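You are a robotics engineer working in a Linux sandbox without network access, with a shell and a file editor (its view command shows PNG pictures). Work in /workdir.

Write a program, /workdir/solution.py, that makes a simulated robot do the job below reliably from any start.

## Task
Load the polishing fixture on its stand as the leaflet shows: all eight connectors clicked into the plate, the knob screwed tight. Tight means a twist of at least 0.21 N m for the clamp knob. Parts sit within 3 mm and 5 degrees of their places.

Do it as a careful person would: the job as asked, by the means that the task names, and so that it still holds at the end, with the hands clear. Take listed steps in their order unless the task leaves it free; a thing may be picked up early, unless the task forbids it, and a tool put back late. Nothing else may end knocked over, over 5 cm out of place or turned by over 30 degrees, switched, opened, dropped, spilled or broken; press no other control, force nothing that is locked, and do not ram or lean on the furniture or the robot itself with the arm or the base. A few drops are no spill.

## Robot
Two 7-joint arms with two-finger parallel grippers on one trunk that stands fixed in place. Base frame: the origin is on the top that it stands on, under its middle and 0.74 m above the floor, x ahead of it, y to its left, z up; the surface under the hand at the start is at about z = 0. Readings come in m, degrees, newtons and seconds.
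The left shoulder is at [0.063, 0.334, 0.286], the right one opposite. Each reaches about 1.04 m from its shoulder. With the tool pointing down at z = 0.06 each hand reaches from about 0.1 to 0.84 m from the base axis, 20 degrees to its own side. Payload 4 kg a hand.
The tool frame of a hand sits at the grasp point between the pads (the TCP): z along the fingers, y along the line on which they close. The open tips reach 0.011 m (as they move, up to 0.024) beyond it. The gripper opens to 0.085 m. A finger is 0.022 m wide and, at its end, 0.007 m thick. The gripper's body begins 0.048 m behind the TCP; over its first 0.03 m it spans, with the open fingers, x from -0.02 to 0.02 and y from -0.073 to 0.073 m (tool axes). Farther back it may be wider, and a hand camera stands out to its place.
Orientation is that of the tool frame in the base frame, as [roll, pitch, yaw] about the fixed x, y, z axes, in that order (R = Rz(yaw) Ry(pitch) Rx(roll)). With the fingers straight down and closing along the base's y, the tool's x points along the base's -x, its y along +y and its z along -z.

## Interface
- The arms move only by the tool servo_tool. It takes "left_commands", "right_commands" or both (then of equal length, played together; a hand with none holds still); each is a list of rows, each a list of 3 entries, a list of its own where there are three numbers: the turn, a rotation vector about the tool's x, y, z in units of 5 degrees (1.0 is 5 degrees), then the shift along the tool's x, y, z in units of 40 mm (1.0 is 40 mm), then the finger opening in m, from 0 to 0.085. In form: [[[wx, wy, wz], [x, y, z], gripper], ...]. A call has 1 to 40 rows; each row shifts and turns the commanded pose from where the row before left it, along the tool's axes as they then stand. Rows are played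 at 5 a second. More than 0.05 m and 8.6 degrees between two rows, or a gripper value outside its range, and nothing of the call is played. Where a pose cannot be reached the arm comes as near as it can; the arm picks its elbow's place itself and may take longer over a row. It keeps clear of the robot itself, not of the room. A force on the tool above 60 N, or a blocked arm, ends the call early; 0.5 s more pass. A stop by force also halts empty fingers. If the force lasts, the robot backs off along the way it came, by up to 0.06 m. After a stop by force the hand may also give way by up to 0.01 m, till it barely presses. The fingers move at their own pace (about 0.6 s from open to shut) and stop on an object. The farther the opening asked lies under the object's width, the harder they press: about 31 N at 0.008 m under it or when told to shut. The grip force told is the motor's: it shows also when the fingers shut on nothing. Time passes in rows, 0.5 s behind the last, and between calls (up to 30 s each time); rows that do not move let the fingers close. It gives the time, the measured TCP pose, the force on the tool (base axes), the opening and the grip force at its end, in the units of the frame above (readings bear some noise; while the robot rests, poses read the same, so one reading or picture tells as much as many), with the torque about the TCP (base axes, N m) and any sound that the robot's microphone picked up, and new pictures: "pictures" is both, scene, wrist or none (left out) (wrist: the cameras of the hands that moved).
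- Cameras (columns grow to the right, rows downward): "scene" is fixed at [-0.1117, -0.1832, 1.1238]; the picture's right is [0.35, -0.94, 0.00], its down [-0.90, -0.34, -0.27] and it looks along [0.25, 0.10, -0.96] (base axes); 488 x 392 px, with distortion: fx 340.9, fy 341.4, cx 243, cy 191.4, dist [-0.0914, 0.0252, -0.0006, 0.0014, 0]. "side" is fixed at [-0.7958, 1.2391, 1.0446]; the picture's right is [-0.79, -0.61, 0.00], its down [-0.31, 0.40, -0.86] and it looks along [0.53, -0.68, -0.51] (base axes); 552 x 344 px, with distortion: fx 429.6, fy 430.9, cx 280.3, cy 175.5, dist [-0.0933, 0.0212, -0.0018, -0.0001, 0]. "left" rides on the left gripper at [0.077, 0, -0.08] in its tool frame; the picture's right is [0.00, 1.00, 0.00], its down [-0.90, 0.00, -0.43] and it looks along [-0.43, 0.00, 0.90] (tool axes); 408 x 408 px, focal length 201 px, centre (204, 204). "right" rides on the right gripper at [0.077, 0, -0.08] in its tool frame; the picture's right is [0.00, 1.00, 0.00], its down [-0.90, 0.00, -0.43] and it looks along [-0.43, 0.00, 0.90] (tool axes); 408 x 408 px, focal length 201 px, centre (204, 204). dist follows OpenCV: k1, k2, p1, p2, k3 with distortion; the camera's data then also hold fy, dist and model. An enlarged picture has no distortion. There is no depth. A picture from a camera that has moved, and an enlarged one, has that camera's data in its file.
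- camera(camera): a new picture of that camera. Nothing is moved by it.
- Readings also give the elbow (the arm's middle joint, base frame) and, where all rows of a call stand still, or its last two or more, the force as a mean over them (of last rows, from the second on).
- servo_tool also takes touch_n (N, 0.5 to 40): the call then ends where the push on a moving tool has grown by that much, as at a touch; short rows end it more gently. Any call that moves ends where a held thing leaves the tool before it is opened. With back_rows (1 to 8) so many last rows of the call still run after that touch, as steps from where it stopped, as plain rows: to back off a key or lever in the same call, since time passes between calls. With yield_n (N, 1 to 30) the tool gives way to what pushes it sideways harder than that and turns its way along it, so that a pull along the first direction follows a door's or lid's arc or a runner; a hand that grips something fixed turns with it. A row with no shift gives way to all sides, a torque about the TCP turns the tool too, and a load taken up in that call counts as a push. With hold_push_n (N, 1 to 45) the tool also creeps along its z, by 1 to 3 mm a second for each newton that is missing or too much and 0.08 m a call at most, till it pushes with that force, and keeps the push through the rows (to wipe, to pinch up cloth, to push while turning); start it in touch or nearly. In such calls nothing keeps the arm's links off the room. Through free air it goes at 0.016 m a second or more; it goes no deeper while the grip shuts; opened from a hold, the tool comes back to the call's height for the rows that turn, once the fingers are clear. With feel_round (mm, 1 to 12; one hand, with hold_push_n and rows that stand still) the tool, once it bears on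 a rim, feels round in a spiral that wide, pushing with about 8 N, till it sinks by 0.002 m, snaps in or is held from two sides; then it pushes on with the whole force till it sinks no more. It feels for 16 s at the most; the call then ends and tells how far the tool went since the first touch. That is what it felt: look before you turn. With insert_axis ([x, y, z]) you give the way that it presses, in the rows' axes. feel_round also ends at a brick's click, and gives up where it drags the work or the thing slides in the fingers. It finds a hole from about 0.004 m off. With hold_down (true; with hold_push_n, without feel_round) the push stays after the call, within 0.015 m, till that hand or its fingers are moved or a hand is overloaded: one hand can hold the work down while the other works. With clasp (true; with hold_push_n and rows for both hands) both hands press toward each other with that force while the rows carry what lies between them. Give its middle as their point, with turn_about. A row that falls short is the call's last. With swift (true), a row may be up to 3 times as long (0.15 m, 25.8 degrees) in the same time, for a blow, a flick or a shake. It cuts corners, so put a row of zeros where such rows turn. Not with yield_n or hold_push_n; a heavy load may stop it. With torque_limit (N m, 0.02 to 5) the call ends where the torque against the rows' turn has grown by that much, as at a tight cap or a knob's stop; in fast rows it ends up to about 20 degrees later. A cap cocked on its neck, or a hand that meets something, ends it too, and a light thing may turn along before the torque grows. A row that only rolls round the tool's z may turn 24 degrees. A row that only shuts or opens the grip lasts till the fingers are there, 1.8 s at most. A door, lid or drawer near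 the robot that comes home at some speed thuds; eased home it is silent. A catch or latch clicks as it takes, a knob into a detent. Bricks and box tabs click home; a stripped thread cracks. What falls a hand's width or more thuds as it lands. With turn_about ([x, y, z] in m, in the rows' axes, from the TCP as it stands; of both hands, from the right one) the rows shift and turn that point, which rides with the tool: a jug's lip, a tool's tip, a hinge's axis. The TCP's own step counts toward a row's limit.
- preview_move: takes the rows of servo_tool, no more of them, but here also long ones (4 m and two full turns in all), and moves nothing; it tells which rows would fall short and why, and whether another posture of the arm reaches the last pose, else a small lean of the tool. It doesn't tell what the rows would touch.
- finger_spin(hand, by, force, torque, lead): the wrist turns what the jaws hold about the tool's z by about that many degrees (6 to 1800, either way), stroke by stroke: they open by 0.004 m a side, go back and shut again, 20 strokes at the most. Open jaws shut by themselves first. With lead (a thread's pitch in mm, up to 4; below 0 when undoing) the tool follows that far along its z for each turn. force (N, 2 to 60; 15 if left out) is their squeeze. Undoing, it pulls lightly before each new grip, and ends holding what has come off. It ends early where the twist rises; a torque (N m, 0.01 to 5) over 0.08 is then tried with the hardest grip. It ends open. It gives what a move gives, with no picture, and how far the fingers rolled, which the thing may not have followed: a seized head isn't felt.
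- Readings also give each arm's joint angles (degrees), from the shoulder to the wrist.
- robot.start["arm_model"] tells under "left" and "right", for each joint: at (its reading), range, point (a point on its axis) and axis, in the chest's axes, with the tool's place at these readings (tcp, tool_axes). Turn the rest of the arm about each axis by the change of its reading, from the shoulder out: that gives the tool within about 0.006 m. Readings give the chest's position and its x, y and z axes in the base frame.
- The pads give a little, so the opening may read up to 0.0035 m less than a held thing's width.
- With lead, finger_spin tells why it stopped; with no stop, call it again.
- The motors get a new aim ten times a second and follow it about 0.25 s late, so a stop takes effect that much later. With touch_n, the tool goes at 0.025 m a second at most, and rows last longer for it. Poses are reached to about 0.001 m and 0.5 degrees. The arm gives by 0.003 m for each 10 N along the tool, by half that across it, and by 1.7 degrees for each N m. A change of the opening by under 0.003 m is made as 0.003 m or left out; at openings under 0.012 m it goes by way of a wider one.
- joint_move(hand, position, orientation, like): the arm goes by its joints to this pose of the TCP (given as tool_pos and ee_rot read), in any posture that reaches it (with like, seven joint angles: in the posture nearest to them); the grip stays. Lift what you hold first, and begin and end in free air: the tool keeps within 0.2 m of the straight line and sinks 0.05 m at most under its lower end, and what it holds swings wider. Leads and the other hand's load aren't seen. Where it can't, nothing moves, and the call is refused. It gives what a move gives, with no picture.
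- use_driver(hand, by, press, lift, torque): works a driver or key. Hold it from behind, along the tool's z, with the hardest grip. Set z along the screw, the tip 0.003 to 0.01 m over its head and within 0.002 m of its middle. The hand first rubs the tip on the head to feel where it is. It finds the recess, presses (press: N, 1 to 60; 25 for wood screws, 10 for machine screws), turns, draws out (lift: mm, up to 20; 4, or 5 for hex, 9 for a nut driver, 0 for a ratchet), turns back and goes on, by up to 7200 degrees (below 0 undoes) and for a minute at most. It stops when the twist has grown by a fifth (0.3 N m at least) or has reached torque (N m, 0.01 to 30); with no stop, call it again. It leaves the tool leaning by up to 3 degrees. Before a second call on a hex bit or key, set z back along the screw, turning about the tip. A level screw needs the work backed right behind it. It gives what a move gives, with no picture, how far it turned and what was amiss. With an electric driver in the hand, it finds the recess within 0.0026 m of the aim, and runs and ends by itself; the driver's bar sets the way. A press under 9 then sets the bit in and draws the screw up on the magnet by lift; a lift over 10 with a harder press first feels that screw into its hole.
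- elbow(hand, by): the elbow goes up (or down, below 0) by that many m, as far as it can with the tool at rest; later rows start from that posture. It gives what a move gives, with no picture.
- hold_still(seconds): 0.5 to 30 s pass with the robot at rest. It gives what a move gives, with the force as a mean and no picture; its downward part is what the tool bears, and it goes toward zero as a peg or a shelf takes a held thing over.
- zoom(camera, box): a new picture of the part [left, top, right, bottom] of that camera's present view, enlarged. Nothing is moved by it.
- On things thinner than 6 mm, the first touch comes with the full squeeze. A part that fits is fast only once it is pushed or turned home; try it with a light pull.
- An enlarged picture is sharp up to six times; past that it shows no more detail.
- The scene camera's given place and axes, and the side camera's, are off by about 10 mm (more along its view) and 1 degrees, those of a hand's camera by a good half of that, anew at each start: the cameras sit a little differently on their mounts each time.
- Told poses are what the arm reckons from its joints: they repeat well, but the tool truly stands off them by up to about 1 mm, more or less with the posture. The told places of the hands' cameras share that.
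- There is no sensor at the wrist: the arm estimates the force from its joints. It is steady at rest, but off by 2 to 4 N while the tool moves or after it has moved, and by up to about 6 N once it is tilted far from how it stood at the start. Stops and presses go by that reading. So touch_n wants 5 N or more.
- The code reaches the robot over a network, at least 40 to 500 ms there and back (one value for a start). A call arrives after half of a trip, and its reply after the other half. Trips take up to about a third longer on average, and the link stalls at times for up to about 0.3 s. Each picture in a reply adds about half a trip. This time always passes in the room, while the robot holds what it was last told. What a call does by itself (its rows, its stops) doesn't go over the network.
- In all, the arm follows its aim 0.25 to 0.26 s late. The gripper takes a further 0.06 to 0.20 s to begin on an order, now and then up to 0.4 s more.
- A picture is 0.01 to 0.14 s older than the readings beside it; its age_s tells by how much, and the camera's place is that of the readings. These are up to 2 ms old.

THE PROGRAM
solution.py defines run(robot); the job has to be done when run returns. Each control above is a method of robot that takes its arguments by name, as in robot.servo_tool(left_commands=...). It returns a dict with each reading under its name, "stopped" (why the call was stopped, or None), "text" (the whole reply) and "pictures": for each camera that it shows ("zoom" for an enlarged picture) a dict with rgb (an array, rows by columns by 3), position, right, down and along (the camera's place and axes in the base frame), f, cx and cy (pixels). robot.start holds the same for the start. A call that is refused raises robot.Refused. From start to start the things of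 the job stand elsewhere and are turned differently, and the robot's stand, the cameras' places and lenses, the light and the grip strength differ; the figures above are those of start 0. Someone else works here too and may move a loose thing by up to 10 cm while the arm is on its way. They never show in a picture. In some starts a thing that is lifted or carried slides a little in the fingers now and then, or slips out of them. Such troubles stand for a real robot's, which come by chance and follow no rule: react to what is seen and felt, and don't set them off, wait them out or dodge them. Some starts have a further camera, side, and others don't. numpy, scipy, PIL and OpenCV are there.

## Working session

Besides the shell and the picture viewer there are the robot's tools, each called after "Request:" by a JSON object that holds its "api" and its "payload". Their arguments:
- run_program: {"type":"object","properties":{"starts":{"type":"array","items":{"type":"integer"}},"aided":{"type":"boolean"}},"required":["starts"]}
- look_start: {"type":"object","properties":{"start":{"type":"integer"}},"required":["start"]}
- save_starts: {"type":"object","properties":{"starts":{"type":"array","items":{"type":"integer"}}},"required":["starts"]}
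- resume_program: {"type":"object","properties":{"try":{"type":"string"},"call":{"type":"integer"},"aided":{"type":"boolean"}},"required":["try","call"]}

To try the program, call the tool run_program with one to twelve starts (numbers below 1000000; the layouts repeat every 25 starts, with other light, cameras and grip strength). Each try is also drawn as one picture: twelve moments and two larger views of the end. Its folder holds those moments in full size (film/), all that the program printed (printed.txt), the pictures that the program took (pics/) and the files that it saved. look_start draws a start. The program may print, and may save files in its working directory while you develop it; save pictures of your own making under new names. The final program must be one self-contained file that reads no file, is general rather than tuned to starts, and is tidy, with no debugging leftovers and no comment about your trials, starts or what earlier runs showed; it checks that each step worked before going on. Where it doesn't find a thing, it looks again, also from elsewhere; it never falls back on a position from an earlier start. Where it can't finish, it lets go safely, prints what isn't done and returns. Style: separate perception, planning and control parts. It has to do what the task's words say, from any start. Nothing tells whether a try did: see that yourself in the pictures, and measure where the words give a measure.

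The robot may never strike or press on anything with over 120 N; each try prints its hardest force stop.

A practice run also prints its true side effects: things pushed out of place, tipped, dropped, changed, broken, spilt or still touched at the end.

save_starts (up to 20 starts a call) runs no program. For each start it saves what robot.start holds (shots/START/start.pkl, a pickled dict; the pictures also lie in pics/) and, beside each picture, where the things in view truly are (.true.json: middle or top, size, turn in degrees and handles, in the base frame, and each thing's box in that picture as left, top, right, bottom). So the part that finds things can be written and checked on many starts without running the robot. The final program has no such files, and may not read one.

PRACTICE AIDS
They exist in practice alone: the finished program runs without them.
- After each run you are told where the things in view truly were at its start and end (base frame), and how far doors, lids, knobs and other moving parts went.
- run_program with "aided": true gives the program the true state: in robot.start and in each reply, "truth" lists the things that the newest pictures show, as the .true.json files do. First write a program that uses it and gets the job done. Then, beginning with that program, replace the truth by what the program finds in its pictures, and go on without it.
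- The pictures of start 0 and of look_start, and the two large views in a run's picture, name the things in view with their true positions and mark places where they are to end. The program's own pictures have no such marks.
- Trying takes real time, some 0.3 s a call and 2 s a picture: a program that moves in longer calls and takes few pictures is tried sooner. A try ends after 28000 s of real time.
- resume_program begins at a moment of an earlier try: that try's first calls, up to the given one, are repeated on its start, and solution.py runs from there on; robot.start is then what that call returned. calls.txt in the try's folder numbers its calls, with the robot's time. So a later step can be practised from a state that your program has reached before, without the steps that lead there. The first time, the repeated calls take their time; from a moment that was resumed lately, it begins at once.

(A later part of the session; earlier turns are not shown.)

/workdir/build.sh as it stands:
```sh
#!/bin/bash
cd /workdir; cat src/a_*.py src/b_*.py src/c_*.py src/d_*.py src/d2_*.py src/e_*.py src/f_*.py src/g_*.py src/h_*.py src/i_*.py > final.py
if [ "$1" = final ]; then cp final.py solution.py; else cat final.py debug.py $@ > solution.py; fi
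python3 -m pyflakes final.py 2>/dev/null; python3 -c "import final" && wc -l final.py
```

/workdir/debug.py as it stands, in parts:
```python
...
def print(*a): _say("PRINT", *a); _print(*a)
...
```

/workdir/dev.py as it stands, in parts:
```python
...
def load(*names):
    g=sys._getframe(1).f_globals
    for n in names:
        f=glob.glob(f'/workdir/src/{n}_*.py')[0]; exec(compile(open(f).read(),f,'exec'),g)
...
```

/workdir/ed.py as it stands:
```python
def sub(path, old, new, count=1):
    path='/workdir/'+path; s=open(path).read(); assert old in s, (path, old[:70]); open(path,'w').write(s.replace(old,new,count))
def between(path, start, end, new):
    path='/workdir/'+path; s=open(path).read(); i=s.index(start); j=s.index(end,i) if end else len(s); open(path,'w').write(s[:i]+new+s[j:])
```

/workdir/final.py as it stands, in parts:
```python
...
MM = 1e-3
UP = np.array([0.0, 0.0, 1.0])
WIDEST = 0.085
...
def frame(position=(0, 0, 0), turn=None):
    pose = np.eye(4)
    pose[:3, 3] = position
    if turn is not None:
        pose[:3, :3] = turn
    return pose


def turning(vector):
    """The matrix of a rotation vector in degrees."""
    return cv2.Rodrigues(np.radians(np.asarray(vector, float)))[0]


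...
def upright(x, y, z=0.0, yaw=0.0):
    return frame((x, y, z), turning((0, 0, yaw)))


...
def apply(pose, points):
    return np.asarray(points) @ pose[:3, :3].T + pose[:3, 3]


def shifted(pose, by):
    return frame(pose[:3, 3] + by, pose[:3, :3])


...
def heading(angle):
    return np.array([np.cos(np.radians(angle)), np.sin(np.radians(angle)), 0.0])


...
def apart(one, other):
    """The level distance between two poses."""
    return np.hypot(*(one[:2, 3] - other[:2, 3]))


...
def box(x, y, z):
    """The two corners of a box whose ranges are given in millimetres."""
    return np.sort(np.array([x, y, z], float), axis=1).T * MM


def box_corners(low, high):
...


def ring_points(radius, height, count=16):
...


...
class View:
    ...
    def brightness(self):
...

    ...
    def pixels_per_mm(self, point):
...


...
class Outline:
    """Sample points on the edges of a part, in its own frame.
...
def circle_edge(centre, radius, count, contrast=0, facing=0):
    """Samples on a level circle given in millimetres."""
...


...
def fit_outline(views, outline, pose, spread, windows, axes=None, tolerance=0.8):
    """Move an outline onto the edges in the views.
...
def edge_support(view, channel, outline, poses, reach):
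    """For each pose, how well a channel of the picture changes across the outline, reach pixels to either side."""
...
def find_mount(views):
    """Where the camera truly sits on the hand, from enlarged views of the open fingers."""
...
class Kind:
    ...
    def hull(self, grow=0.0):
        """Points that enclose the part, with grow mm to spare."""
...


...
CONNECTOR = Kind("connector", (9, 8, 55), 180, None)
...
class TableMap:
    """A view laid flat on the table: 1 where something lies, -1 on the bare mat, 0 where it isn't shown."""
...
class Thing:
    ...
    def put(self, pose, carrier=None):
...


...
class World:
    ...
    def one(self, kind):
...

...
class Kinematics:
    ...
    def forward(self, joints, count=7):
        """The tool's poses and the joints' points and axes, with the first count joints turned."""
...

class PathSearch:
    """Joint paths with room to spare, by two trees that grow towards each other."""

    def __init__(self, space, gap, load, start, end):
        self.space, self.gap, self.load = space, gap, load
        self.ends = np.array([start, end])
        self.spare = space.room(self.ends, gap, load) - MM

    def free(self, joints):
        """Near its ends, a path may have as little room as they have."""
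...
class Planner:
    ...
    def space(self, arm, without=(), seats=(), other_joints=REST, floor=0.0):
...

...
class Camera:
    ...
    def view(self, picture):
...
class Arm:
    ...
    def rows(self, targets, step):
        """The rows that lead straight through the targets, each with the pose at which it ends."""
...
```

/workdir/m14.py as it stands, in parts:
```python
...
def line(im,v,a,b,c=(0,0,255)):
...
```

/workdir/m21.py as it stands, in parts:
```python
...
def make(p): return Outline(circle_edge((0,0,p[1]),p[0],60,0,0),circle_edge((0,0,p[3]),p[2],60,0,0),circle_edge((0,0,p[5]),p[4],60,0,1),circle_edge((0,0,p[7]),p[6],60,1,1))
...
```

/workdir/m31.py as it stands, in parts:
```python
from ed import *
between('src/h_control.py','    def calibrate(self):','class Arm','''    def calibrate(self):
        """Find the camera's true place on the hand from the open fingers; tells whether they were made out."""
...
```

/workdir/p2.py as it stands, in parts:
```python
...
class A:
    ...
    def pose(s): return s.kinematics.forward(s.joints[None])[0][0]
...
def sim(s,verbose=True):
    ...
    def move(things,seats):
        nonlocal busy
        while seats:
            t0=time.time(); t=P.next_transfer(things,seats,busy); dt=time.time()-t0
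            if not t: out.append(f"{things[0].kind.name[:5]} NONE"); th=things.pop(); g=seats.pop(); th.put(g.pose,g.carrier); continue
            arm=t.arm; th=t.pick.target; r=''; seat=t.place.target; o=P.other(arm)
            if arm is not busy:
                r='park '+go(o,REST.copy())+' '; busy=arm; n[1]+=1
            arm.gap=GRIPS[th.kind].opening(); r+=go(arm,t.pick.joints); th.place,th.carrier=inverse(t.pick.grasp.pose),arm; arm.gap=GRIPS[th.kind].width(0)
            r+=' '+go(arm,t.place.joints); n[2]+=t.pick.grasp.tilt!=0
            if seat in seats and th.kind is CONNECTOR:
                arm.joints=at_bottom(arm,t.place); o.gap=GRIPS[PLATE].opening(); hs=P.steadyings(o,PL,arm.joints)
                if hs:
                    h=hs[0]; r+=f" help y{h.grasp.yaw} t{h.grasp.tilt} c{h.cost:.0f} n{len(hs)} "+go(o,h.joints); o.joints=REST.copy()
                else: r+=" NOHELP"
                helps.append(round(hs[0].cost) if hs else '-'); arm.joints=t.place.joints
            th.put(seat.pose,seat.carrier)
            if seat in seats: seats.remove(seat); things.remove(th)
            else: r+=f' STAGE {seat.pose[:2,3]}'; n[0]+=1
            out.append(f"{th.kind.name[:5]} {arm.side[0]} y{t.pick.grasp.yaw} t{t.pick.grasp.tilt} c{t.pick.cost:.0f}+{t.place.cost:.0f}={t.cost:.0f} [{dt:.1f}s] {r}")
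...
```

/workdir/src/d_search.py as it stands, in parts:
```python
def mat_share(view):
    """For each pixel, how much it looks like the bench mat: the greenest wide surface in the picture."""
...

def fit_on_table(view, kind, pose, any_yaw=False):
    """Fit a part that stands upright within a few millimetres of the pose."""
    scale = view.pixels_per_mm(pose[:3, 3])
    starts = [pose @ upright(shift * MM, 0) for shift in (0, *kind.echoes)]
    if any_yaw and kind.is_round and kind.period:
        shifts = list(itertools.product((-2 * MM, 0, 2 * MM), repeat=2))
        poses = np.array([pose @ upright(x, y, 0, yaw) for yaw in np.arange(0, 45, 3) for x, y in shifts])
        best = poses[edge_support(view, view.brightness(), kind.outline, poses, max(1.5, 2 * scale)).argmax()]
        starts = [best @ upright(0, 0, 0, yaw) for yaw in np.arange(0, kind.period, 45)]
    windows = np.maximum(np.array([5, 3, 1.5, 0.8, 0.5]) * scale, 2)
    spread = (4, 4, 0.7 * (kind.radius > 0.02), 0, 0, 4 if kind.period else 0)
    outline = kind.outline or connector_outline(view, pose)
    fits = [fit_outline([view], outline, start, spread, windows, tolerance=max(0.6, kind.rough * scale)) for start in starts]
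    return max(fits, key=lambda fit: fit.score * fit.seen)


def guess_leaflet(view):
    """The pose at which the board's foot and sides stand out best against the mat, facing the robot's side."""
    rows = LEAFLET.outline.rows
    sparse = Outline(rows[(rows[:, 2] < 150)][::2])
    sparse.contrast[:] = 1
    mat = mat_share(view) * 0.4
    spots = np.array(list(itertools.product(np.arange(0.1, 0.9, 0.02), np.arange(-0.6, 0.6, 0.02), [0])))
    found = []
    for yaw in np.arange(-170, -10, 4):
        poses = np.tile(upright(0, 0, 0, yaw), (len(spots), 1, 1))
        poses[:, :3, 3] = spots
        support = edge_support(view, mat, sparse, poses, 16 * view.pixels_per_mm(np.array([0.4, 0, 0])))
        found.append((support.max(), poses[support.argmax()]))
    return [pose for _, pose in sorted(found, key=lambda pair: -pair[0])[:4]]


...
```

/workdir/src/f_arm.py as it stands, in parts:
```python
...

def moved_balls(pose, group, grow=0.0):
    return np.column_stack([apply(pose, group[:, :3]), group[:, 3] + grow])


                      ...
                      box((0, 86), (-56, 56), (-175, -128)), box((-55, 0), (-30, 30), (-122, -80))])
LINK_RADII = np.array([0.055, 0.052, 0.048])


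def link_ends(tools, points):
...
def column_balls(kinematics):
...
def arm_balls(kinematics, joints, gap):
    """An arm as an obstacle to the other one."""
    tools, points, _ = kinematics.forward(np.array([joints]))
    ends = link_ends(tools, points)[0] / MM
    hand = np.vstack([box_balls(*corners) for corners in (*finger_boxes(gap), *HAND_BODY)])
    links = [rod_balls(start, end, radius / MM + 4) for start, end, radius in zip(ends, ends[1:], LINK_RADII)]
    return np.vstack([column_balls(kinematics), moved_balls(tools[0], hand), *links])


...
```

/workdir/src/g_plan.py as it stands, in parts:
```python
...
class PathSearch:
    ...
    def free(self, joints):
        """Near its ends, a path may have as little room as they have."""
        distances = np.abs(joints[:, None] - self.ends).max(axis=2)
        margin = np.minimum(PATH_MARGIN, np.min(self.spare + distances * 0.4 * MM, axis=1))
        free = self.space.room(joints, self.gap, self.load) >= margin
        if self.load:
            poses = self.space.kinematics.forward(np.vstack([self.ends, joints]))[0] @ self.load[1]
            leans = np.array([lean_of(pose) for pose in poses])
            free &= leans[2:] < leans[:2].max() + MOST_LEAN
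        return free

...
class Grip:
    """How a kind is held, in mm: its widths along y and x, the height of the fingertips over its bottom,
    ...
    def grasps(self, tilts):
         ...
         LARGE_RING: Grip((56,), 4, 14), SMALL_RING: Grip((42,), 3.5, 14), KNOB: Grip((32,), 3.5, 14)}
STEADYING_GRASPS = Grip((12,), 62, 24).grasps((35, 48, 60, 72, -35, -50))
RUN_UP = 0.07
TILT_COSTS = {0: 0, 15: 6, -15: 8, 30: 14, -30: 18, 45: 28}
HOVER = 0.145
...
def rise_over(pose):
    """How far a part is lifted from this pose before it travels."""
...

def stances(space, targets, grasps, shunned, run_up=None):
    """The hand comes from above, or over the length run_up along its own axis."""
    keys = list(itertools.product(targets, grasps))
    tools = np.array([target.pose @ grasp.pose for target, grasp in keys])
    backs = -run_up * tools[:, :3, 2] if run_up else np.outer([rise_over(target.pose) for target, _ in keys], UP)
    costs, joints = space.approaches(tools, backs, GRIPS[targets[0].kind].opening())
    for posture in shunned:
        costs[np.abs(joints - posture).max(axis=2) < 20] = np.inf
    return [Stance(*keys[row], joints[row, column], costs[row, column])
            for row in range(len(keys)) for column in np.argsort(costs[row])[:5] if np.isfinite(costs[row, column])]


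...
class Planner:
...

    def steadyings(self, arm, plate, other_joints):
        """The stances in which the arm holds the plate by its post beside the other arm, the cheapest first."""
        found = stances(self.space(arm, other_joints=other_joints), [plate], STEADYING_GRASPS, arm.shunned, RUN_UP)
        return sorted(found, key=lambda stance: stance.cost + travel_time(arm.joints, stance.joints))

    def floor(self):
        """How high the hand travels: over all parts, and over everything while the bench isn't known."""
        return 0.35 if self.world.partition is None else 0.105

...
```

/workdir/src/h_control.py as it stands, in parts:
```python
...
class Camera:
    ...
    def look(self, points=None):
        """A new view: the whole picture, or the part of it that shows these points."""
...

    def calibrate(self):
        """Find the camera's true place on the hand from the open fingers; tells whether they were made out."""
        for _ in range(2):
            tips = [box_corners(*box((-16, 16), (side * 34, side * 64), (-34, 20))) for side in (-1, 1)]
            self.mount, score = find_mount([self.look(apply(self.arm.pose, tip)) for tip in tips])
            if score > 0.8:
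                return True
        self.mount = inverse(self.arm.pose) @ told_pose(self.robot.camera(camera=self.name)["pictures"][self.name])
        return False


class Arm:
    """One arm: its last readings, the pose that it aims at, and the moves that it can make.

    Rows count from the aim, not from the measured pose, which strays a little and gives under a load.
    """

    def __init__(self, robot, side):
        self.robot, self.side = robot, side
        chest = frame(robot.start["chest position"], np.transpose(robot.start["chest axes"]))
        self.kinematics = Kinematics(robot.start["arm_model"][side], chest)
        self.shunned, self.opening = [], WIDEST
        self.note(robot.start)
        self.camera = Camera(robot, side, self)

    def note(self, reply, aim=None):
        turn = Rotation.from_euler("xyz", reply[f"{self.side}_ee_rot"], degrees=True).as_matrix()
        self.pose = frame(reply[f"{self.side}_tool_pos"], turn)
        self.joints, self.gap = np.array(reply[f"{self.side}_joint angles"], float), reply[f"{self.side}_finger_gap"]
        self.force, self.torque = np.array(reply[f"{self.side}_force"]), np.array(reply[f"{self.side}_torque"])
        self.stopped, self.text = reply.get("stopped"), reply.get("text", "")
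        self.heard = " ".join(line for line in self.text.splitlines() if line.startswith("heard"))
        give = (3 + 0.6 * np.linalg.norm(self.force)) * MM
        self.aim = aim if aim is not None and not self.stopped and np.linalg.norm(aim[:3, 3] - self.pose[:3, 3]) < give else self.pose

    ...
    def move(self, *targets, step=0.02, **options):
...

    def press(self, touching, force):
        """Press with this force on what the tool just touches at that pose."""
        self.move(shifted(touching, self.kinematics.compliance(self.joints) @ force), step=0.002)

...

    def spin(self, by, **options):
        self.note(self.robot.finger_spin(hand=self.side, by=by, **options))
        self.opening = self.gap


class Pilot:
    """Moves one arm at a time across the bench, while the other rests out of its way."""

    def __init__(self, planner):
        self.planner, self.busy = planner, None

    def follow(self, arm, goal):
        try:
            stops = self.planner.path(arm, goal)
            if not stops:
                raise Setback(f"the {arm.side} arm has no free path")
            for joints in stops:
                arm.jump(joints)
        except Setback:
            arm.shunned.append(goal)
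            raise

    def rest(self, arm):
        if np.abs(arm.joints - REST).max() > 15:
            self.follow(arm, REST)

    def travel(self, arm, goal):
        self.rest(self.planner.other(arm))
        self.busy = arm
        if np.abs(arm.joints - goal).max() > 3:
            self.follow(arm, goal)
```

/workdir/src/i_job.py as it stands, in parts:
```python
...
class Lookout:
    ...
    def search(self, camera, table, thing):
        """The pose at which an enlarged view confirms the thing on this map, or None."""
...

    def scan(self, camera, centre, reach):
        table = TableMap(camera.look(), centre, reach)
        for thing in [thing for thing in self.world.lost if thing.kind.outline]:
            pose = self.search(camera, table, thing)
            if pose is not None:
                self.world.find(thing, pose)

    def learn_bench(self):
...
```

```bash
cd /workdir && cat > t.py <<'E'
from ed import *
# ---------- perception: parts that lie askew
sub('src/d_search.py','''def guess_leaflet(view):''','''LEANING = [(lean, direction) for lean in (8, 16, 24) for direction in range(0, 360, 45)]
LEDGES = (0, 8, 16, 30, 42)


def askew_guesses(view, kind, near, reach, count=6):
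    """Poses near this one at which the rim of a round part shows best, if it leans on something or lies on top of it."""
    radius, height = kind.profile[1]
    rim, step = Outline(circle_edge((0, 0, height), radius, 28)), (1.5 + radius / 20) * MM
    rests = [frame(kind.radius * np.sin(np.radians(lean)) * UP, turning(lean * heading(direction))) for lean, direction in LEANING]
    rests += [frame(ledge * MM * UP) for ledge in LEDGES]
    spots = np.array(list(itertools.product(np.arange(-reach, reach, step), repeat=2))) + near[:2, 3]
    channels, blur, found = (view.brightness(), 0.4 * mat_share(view)), max(1.5, step / MM * view.pixels_per_mm(near[:3, 3])), []
    for rest in rests:
        poses = np.tile(rest, (len(spots), 1, 1))
        poses[:, :2, 3] = spots
        support = sum(edge_support(view, channel, rim, poses, blur) for channel in channels)
        found += [(support[k], poses[k]) for k in np.argsort(-support)[:2]]
    return [pose for _, pose in sorted(found, key=lambda pair: -pair[0])[:count]]


def fit_askew(view, kind, near, reach):
    """Fit a round part that has come to rest on something, within reach of a pose."""
    scale = view.pixels_per_mm(near[:3, 3])
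    windows, tolerance = np.maximum(np.array([5, 4, 3, 1.5, 0.8, 0.5]) * scale, 2), max(0.6, kind.rough * scale)
    rim = Outline(kind.outline.rows[np.hypot(*kind.outline.points[:, :2].T) > 0.95 * kind.radius])
    starts = [near]
    for guess in askew_guesses(view, kind, near, reach):
        guess = fit_outline([view], rim, guess, (4, 4, 4, 3, 3, 0), windows[:3]).pose
        starts += best_yaws(view, kind, guess) if kind.period else [guess]
    fits = [fit_outline([view], kind.outline, start, (4, 4, 5, 5, 5, 4 * bool(kind.period)), windows, tolerance=tolerance) for start in starts]
    return max(fits, key=lambda fit: fit.score * fit.seen * (fit.pose[2, 3] > -3 * MM))


def guess_leaflet(view):''')
between('src/d_search.py','def fit_on_table','    windows = np.maximum(np.array([5, 3, 1.5','''def best_yaws(view, kind, pose):
    """The turns of a plate or a guide at which its circle of eight sockets or holes matches the view."""
    shifts = list(itertools.product((-2 * MM, 0, 2 * MM), repeat=2))
    poses = np.array([pose @ upright(x, y, 0, yaw) for yaw in np.arange(0, 45, 3) for x, y in shifts])
    best = poses[edge_support(view, view.brightness(), kind.outline, poses, max(1.5, 2 * view.pixels_per_mm(pose[:3, 3]))).argmax()]
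    return [best @ upright(0, 0, 0, yaw) for yaw in np.arange(0, kind.period, 45)]


def fit_on_table(view, kind, pose, any_yaw=False):
    """Fit a part that stands upright within a few millimetres of the pose."""
    scale = view.pixels_per_mm(pose[:3, 3])
    starts = [pose @ upright(shift * MM, 0) for shift in (0, *kind.echoes)]
    if any_yaw and kind.is_round and kind.period:
        starts = best_yaws(view, kind, pose)
''')
# ---------- planning: unused steadying, margin to the other arm
sub('src/g_plan.py','''STEADYING_GRASPS = Grip((12,), 62, 24).grasps((35, 48, 60, 72, -35, -50))
RUN_UP = 0.07
''','')
sub('src/g_plan.py','''def stances(space, targets, grasps, shunned, run_up=None):
    """The hand comes from above, or over the length run_up along its own axis."""
''','''def stances(space, targets, grasps, shunned):
    """The few cheapest stances for each target and grasp, but for those near a shunned posture."""
''')
sub('src/g_plan.py','''    backs = -run_up * tools[:, :3, 2] if run_up else np.outer([rise_over(target.pose) for target, _ in keys], UP)
''','''    backs = np.outer([rise_over(target.pose) for target, _ in keys], UP)
''')
between('src/g_plan.py','    def steadyings','    def floor','')
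sub('src/f_arm.py','''    return np.vstack([column_balls(kinematics), moved_balls(tools[0], hand), *links])''',
'''    return np.vstack([column_balls(kinematics), moved_balls(tools[0], hand), *links]) + (0, 0, 0, SELF_MARGIN)''')
sub('src/f_arm.py','''    """An arm as an obstacle to the other one."""''','''    """An arm as an obstacle to the other one, with the margin that the robot itself keeps between them."""''')
sub('src/f_arm.py','''LINK_RADII = np.array([0.055, 0.052, 0.048])
''','''LINK_RADII = np.array([0.055, 0.052, 0.048])
SELF_MARGIN = 10 * MM
''')
sub('src/f_arm.py','''def moved_balls(pose, group, grow=0.0):
    return np.column_stack([apply(pose, group[:, :3]), group[:, 3] + grow])''','''def moved_balls(pose, group):
    return np.column_stack([apply(pose, group[:, :3]), group[:, 3]])''')
between('p2.py',"            if seat in seats and th.kind is CONNECTOR:","            th.put(seat.pose","")
E
python3 t.py && ./build.sh && (python3 p2.py "range(0,10)" > v/p2a.txt 2>&1 & python3 p2.py "range(10,20)" > v/p2b.txt 2>&1; wait; cat v/p2a.txt v/p2b.txt)
```

```text
1912 final.py
== 0 [ 0.25 -0.  ] travel 118 cpu 13 stage/switch/tilted [0, 4, 6] helps
== 1 [ 0.26 -0.  ] travel 117 cpu 18 stage/switch/tilted [0, 3, 3] helps
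== 2 [ 0.25 -0.24] travel 159 cpu 26 stage/switch/tilted [1, 6, 7] helps 
  conne l y270 t15 c2+12=42 [0.3s] park 1:3 3:9 NOPATH
== 3 [ 0.26 -0.  ] travel 101 cpu 16 stage/switch/tilted [0, 3, 5] helps
== 4 [0.21 0.05] travel 134 cpu 16 stage/switch/tilted [0, 3, 7] helps
== 5 [ 0.25 -0.2 ] travel 194 cpu 30 stage/switch/tilted [3, 8, 8] helps
== 6 [0.25 0.  ] travel 110 cpu 17 stage/switch/tilted [0, 4, 4] helps
== 7 [ 0.25 -0.2 ] travel 194 cpu 33 stage/switch/tilted [3, 8, 6] helps
== 8 [0.21 0.05] travel 121 cpu 12 stage/switch/tilted [0, 2, 4] helps
== 9 [ 0.25 -0.  ] travel 139 cpu 12 stage/switch/tilted [1, 4, 4] helps
== 10 [ 0.25 -0.1 ] travel 137 cpu 16 stage/switch/tilted [0, 5, 4] helps
== 11 [ 0.25 -0.  ] travel 103 cpu 17 stage/switch/tilted [0, 2, 4] helps
== 12 [ 0.25 -0.  ] travel 126 cpu 11 stage/switch/tilted [0, 4, 3] helps
== 13 [0.2 0.1] travel 107 cpu 16 stage/switch/tilted [0, 3, 1] helps
== 14 [ 0.25 -0.24] travel 159 cpu 25 stage/switch/tilted [2, 8, 3] helps
== 15 [0.25 0.  ] travel 129 cpu 18 stage/switch/tilted [0, 4, 6] helps
== 16 [ 0.25 -0.2 ] travel 181 cpu 28 stage/switch/tilted [3, 8, 7] helps
== 17 [0.2  0.05] travel 104 cpu 16 stage/switch/tilted [0, 2, 4] helps
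== 18 [ 0.25 -0.1 ] travel 152 cpu 19 stage/switch/tilted [0, 3, 7] helps
== 19 [ 0.25 -0.  ] travel 117 cpu 15 stage/switch/tilted [0, 2, 6] helps
```

```bash
cd /workdir && sed -i 's/SELF_MARGIN = 10 \* MM/SELF_MARGIN = 6 * MM/' src/f_arm.py && (python3 p2.py "[2,5,7]" > v/p2a.txt 2>&1 & python3 p2.py "[14,16,10,18]" > v/p2b.txt 2>&1; wait; cat v/p2a.txt v/p2b.txt)
```

```text
== 2 [ 0.25 -0.24] travel 156 cpu 26 stage/switch/tilted [1, 6, 7] helps 
  conne l y270 t15 c1+9=38 [0.4s] park 1:3 3:9 NOPATH
== 5 [ 0.25 -0.2 ] travel 197 cpu 24 stage/switch/tilted [2, 8, 8] helps
== 7 [ 0.25 -0.2 ] travel 190 cpu 30 stage/switch/tilted [3, 8, 6] helps
== 14 [ 0.25 -0.24] travel 165 cpu 21 stage/switch/tilted [2, 8, 3] helps
== 16 [ 0.25 -0.2 ] travel 162 cpu 21 stage/switch/tilted [2, 8, 7] helps
== 10 [ 0.25 -0.1 ] travel 135 cpu 17 stage/switch/tilted [0, 5, 4] helps
== 18 [ 0.25 -0.1 ] travel 121 cpu 15 stage/switch/tilted [0, 3, 6] helps
```

```bash
cd /workdir && cat > m38.py <<'E'
import p2
from p2 import *
G2=p2.G
old=G2['PathSearch'].find
def find(s,rounds=400):
    t=time.time(); r=old(s,rounds)
    if r is None:
        print('ends',s.ends,'spare',s.spare*1e3,time.time()-t, s.space.kinematics.forward(s.ends)[0][:,:3,3])
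        for e in s.ends:
            J=e+np.random.default_rng(0).normal(0,1,(300,7))*np.array([3,8,15]).repeat(100)[:,None]; print(s.free(J).reshape(3,100).mean(1))
        for n in range(4): t=time.time(); print(old(s,400) is not None,time.time()-t)
    return r
G2['PathSearch'].find=find
sim(2,False)
E
python3 m38.py
```

```text
ends [[  75.53   52.17    0.     48.44  -10.22   68.03   42.37]
 [  71.91   65.87  -45.     27.61 -128.95 -104.23   45.96]] spare [10.51 22.04] 5.790797472000122 [[ 0.19 -0.36  0.19]
 [ 0.23 -0.29  0.19]]
[0.43 0.3  0.24]
[0.48 0.36 0.2 ]
False 5.205004453659058
False 6.14293646812439
False 5.60366678237915
False 4.985694169998169
== 2 [ 0.25 -0.24] travel 154 cpu 37 stage/switch/tilted [1, 6, 7] helps 
  conne l y270 t15 c1+9=38 [0.3s] park 1:3 3:9 NOPATH
```

```bash
cd /workdir && cat > t.py <<'E'
from ed import *
sub('src/g_plan.py','''        """Near its ends, a path may have as little room as they have."""''','''        """Near its ends, a path may have as little room as they have. A heavy part mustn't be tipped far."""''')
sub('src/g_plan.py','''        if self.load:
            poses''','''        if self.load and self.load[0] is not CONNECTOR:
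            poses''')
# ---------- control
between('src/h_control.py','    def calibrate(self):','class Arm:','''    def calibrate(self):
        """Find the camera's true place on the hand from the open fingers; tells whether they were made out."""
        tips = [box_corners(*box((-16, 16), (side * 34, side * 64), (-34, 20))) for side in (-1, 1)]
        mount, score = find_mount([self.look(apply(self.arm.pose, tip)) for tip in tips])
        if score > 0.8:
            self.mount = mount
        return score > 0.8


''')
E
python3 t.py; git diff --stat 2>/dev/null; cat m35.py | head -30; grep -h "mount" runs/024_start*/debug.txt runs/025_start*/debug.txt | cut -c1-60 | awk '{print $4}' | sort | tr '\n' ' '
```

```text
from lv import *
import re
for run in sorted(glob.glob('runs/016_*')+glob.glob('runs/024_*')):
    run=run[5:]; L=log(run); old=re.findall(r'mount (\S+) \[(.*)\]',open(f'runs/{run}/debug.txt').read())
    for cam,o in (('left',old[0]),('right',old[-1])):
        V=[view_of(e) for e in L if e['cam']==cam][:2]; t=time.time()
        m,s=find_mount(V); d=(m[:3,3]-SIGHT_LINE[:3,3])/MM
        print(run,cam,round(s,2),o[0],d@SIGHT_LINE[:3,:3],'chg',np.abs(d-np.array(o[1].split(),float)).max().round(1),round(time.time()-t,1))
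    _C=sys.modules['lv']._C; _C.clear()
0.62 0.62 0.7 0.87 0.88 0.88 0.88 0.88 0.89 0.9 0.91 0.92 0.93 0.93 0.93 0.94 0.95 0.95 0.96 0.96 0.96 0.97 0.97 0.97 0.97 0.98 0.99 0.99 0.99 0.99 0.99 1.0 1.0 
```

```bash
cd /workdir && cat > t.py <<'E'
from ed import *
H='src/h_control.py'; J='src/i_job.py'
sub(H,'''        self.shunned, self.opening = [], WIDEST
''','''        self.shunned, self.opening, self.heard = [], WIDEST, ""
''')
sub(H,'''        self.force, self.torque = np.array(reply[f"{self.side}_force"]), np.array(reply[f"{self.side}_torque"])
        self.stopped, self.text = reply.get("stopped"), reply.get("text", "")
        self.heard = " ".join(line for line in self.text.splitlines() if line.startswith("heard"))
        give = (3 + 0.6 * np.linalg.norm(self.force)) * MM
''','''        self.stopped = reply.get("stopped")
        self.heard += "".join(line for line in reply.get("text", "").splitlines() if line.startswith("heard"))
        give = (3 + 0.6 * np.linalg.norm(reply[f"{self.side}_force"])) * MM
''')
sub(H,'''    """One arm: its last readings, the pose that it aims at, and the moves that it can make.
''','''    """One arm: its last readings, the sounds heard so far, the pose that it aims at, and the moves that it can make.
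''')
sub(H,'''    def press(self, touching, force):''','''    def rise_to(self, height):
        if self.aim[2, 3] < height:
            self.move(shifted(self.aim, (height - self.aim[2, 3]) * UP))

    def press(self, touching, force):''')
between(H,'    def spin(self','class Pilot','''    def spin(self, by, **options):
        """Turn what is between the fingers, which end open; gives how far they rolled."""
        reply = self.robot.finger_spin(hand=self.side, by=by, **options)
        self.note(reply)
        self.opening = self.gap
        return reply["fingers rolled"]


''')

# ---------- lookout
sub(J,'''    def scan(self, camera, centre, reach):
        table = TableMap(camera.look(), centre, reach)
        for thing in [thing for thing in self.world.lost if thing.kind.outline]:
            pose = self.search(camera, table, thing)
            if pose is not None:
                self.world.find(thing, pose)
''','''    def search_askew(self, camera, thing):
        """The pose in which a round part has come to rest on something near where it was lost, or None."""
        near = upright(*thing.pose[:2, 3])
        view = camera.look(apply(near, ring_points(STRAY + thing.kind.radius, 0.02)))
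        guess = fit_askew(view, thing.kind, near, STRAY).pose
        fit = fit_askew(camera.look(apply(guess, thing.kind.hull(15))), thing.kind, guess, 8 * MM)
        return fit.pose if fit.score > SURE_ASKEW and fit.seen > 0.7 else None

    def scan(self, camera, centre, reach):
        table = TableMap(camera.look(), centre, reach)
        for thing in [thing for thing in self.world.lost if thing.kind.outline]:
            pose = self.search(camera, table, thing)
            if pose is None and camera.arm and thing in self.dropped and apart(thing.pose, frame(centre)) < reach:
                pose = self.search_askew(camera, thing)
            if pose is not None:
                self.world.find(thing, pose)
''')
E
grep -n "fingers rolled" -r runs/024_start1/calls.txt | head -2; head -c 600 runs/024_start1/calls.txt; tail -8 runs/024_start1/calls.txt | cut -c1-200; ls runs/*/ | grep -c pkl
```

```text
1 0.1 s zoom
2 0.3 s zoom
3 0.9 s camera
4 1.5 s zoom
5 2.1 s zoom
6 2.6 s zoom
7 2.9 s zoom
8 3.1 s zoom
9 3.3 s zoom
10 3.5 s zoom
11 3.6 s zoom
12 3.8 s zoom
13 4.5 s camera
14 5.0 s zoom
15 5.2 s zoom
16 5.4 s camera
17 5.6 s camera
18 6.2 s zoom
19 6.4 s zoom
20 6.7 s camera
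21 15.9 s joint_move
22 17.3 s joint_move
23 21.9 s joint_move
24 22.0 s camera
25 22.1 s zoom
26 22.3 s preview_move
27 24.1 s servo_tool
28 24.2 s zoom
29 27.7 s servo_tool
30 29.1 s servo_tool
31 31.2 s servo_tool
32 33.1 s joint_move
33 33.2 s zoom
34 33.4 s preview_move
35 35.2 s servo_tool
36 35.3 s zoom
37 36.4311 475.1 s finger_spin
312 535.2 s finger_spin
313 587.5 s finger_spin
314 588.5 s servo_tool
315 589.7 s servo_tool
316 589.8 s zoom
317 593.2 s joint_move
318 596.4 s joint_move
49
```

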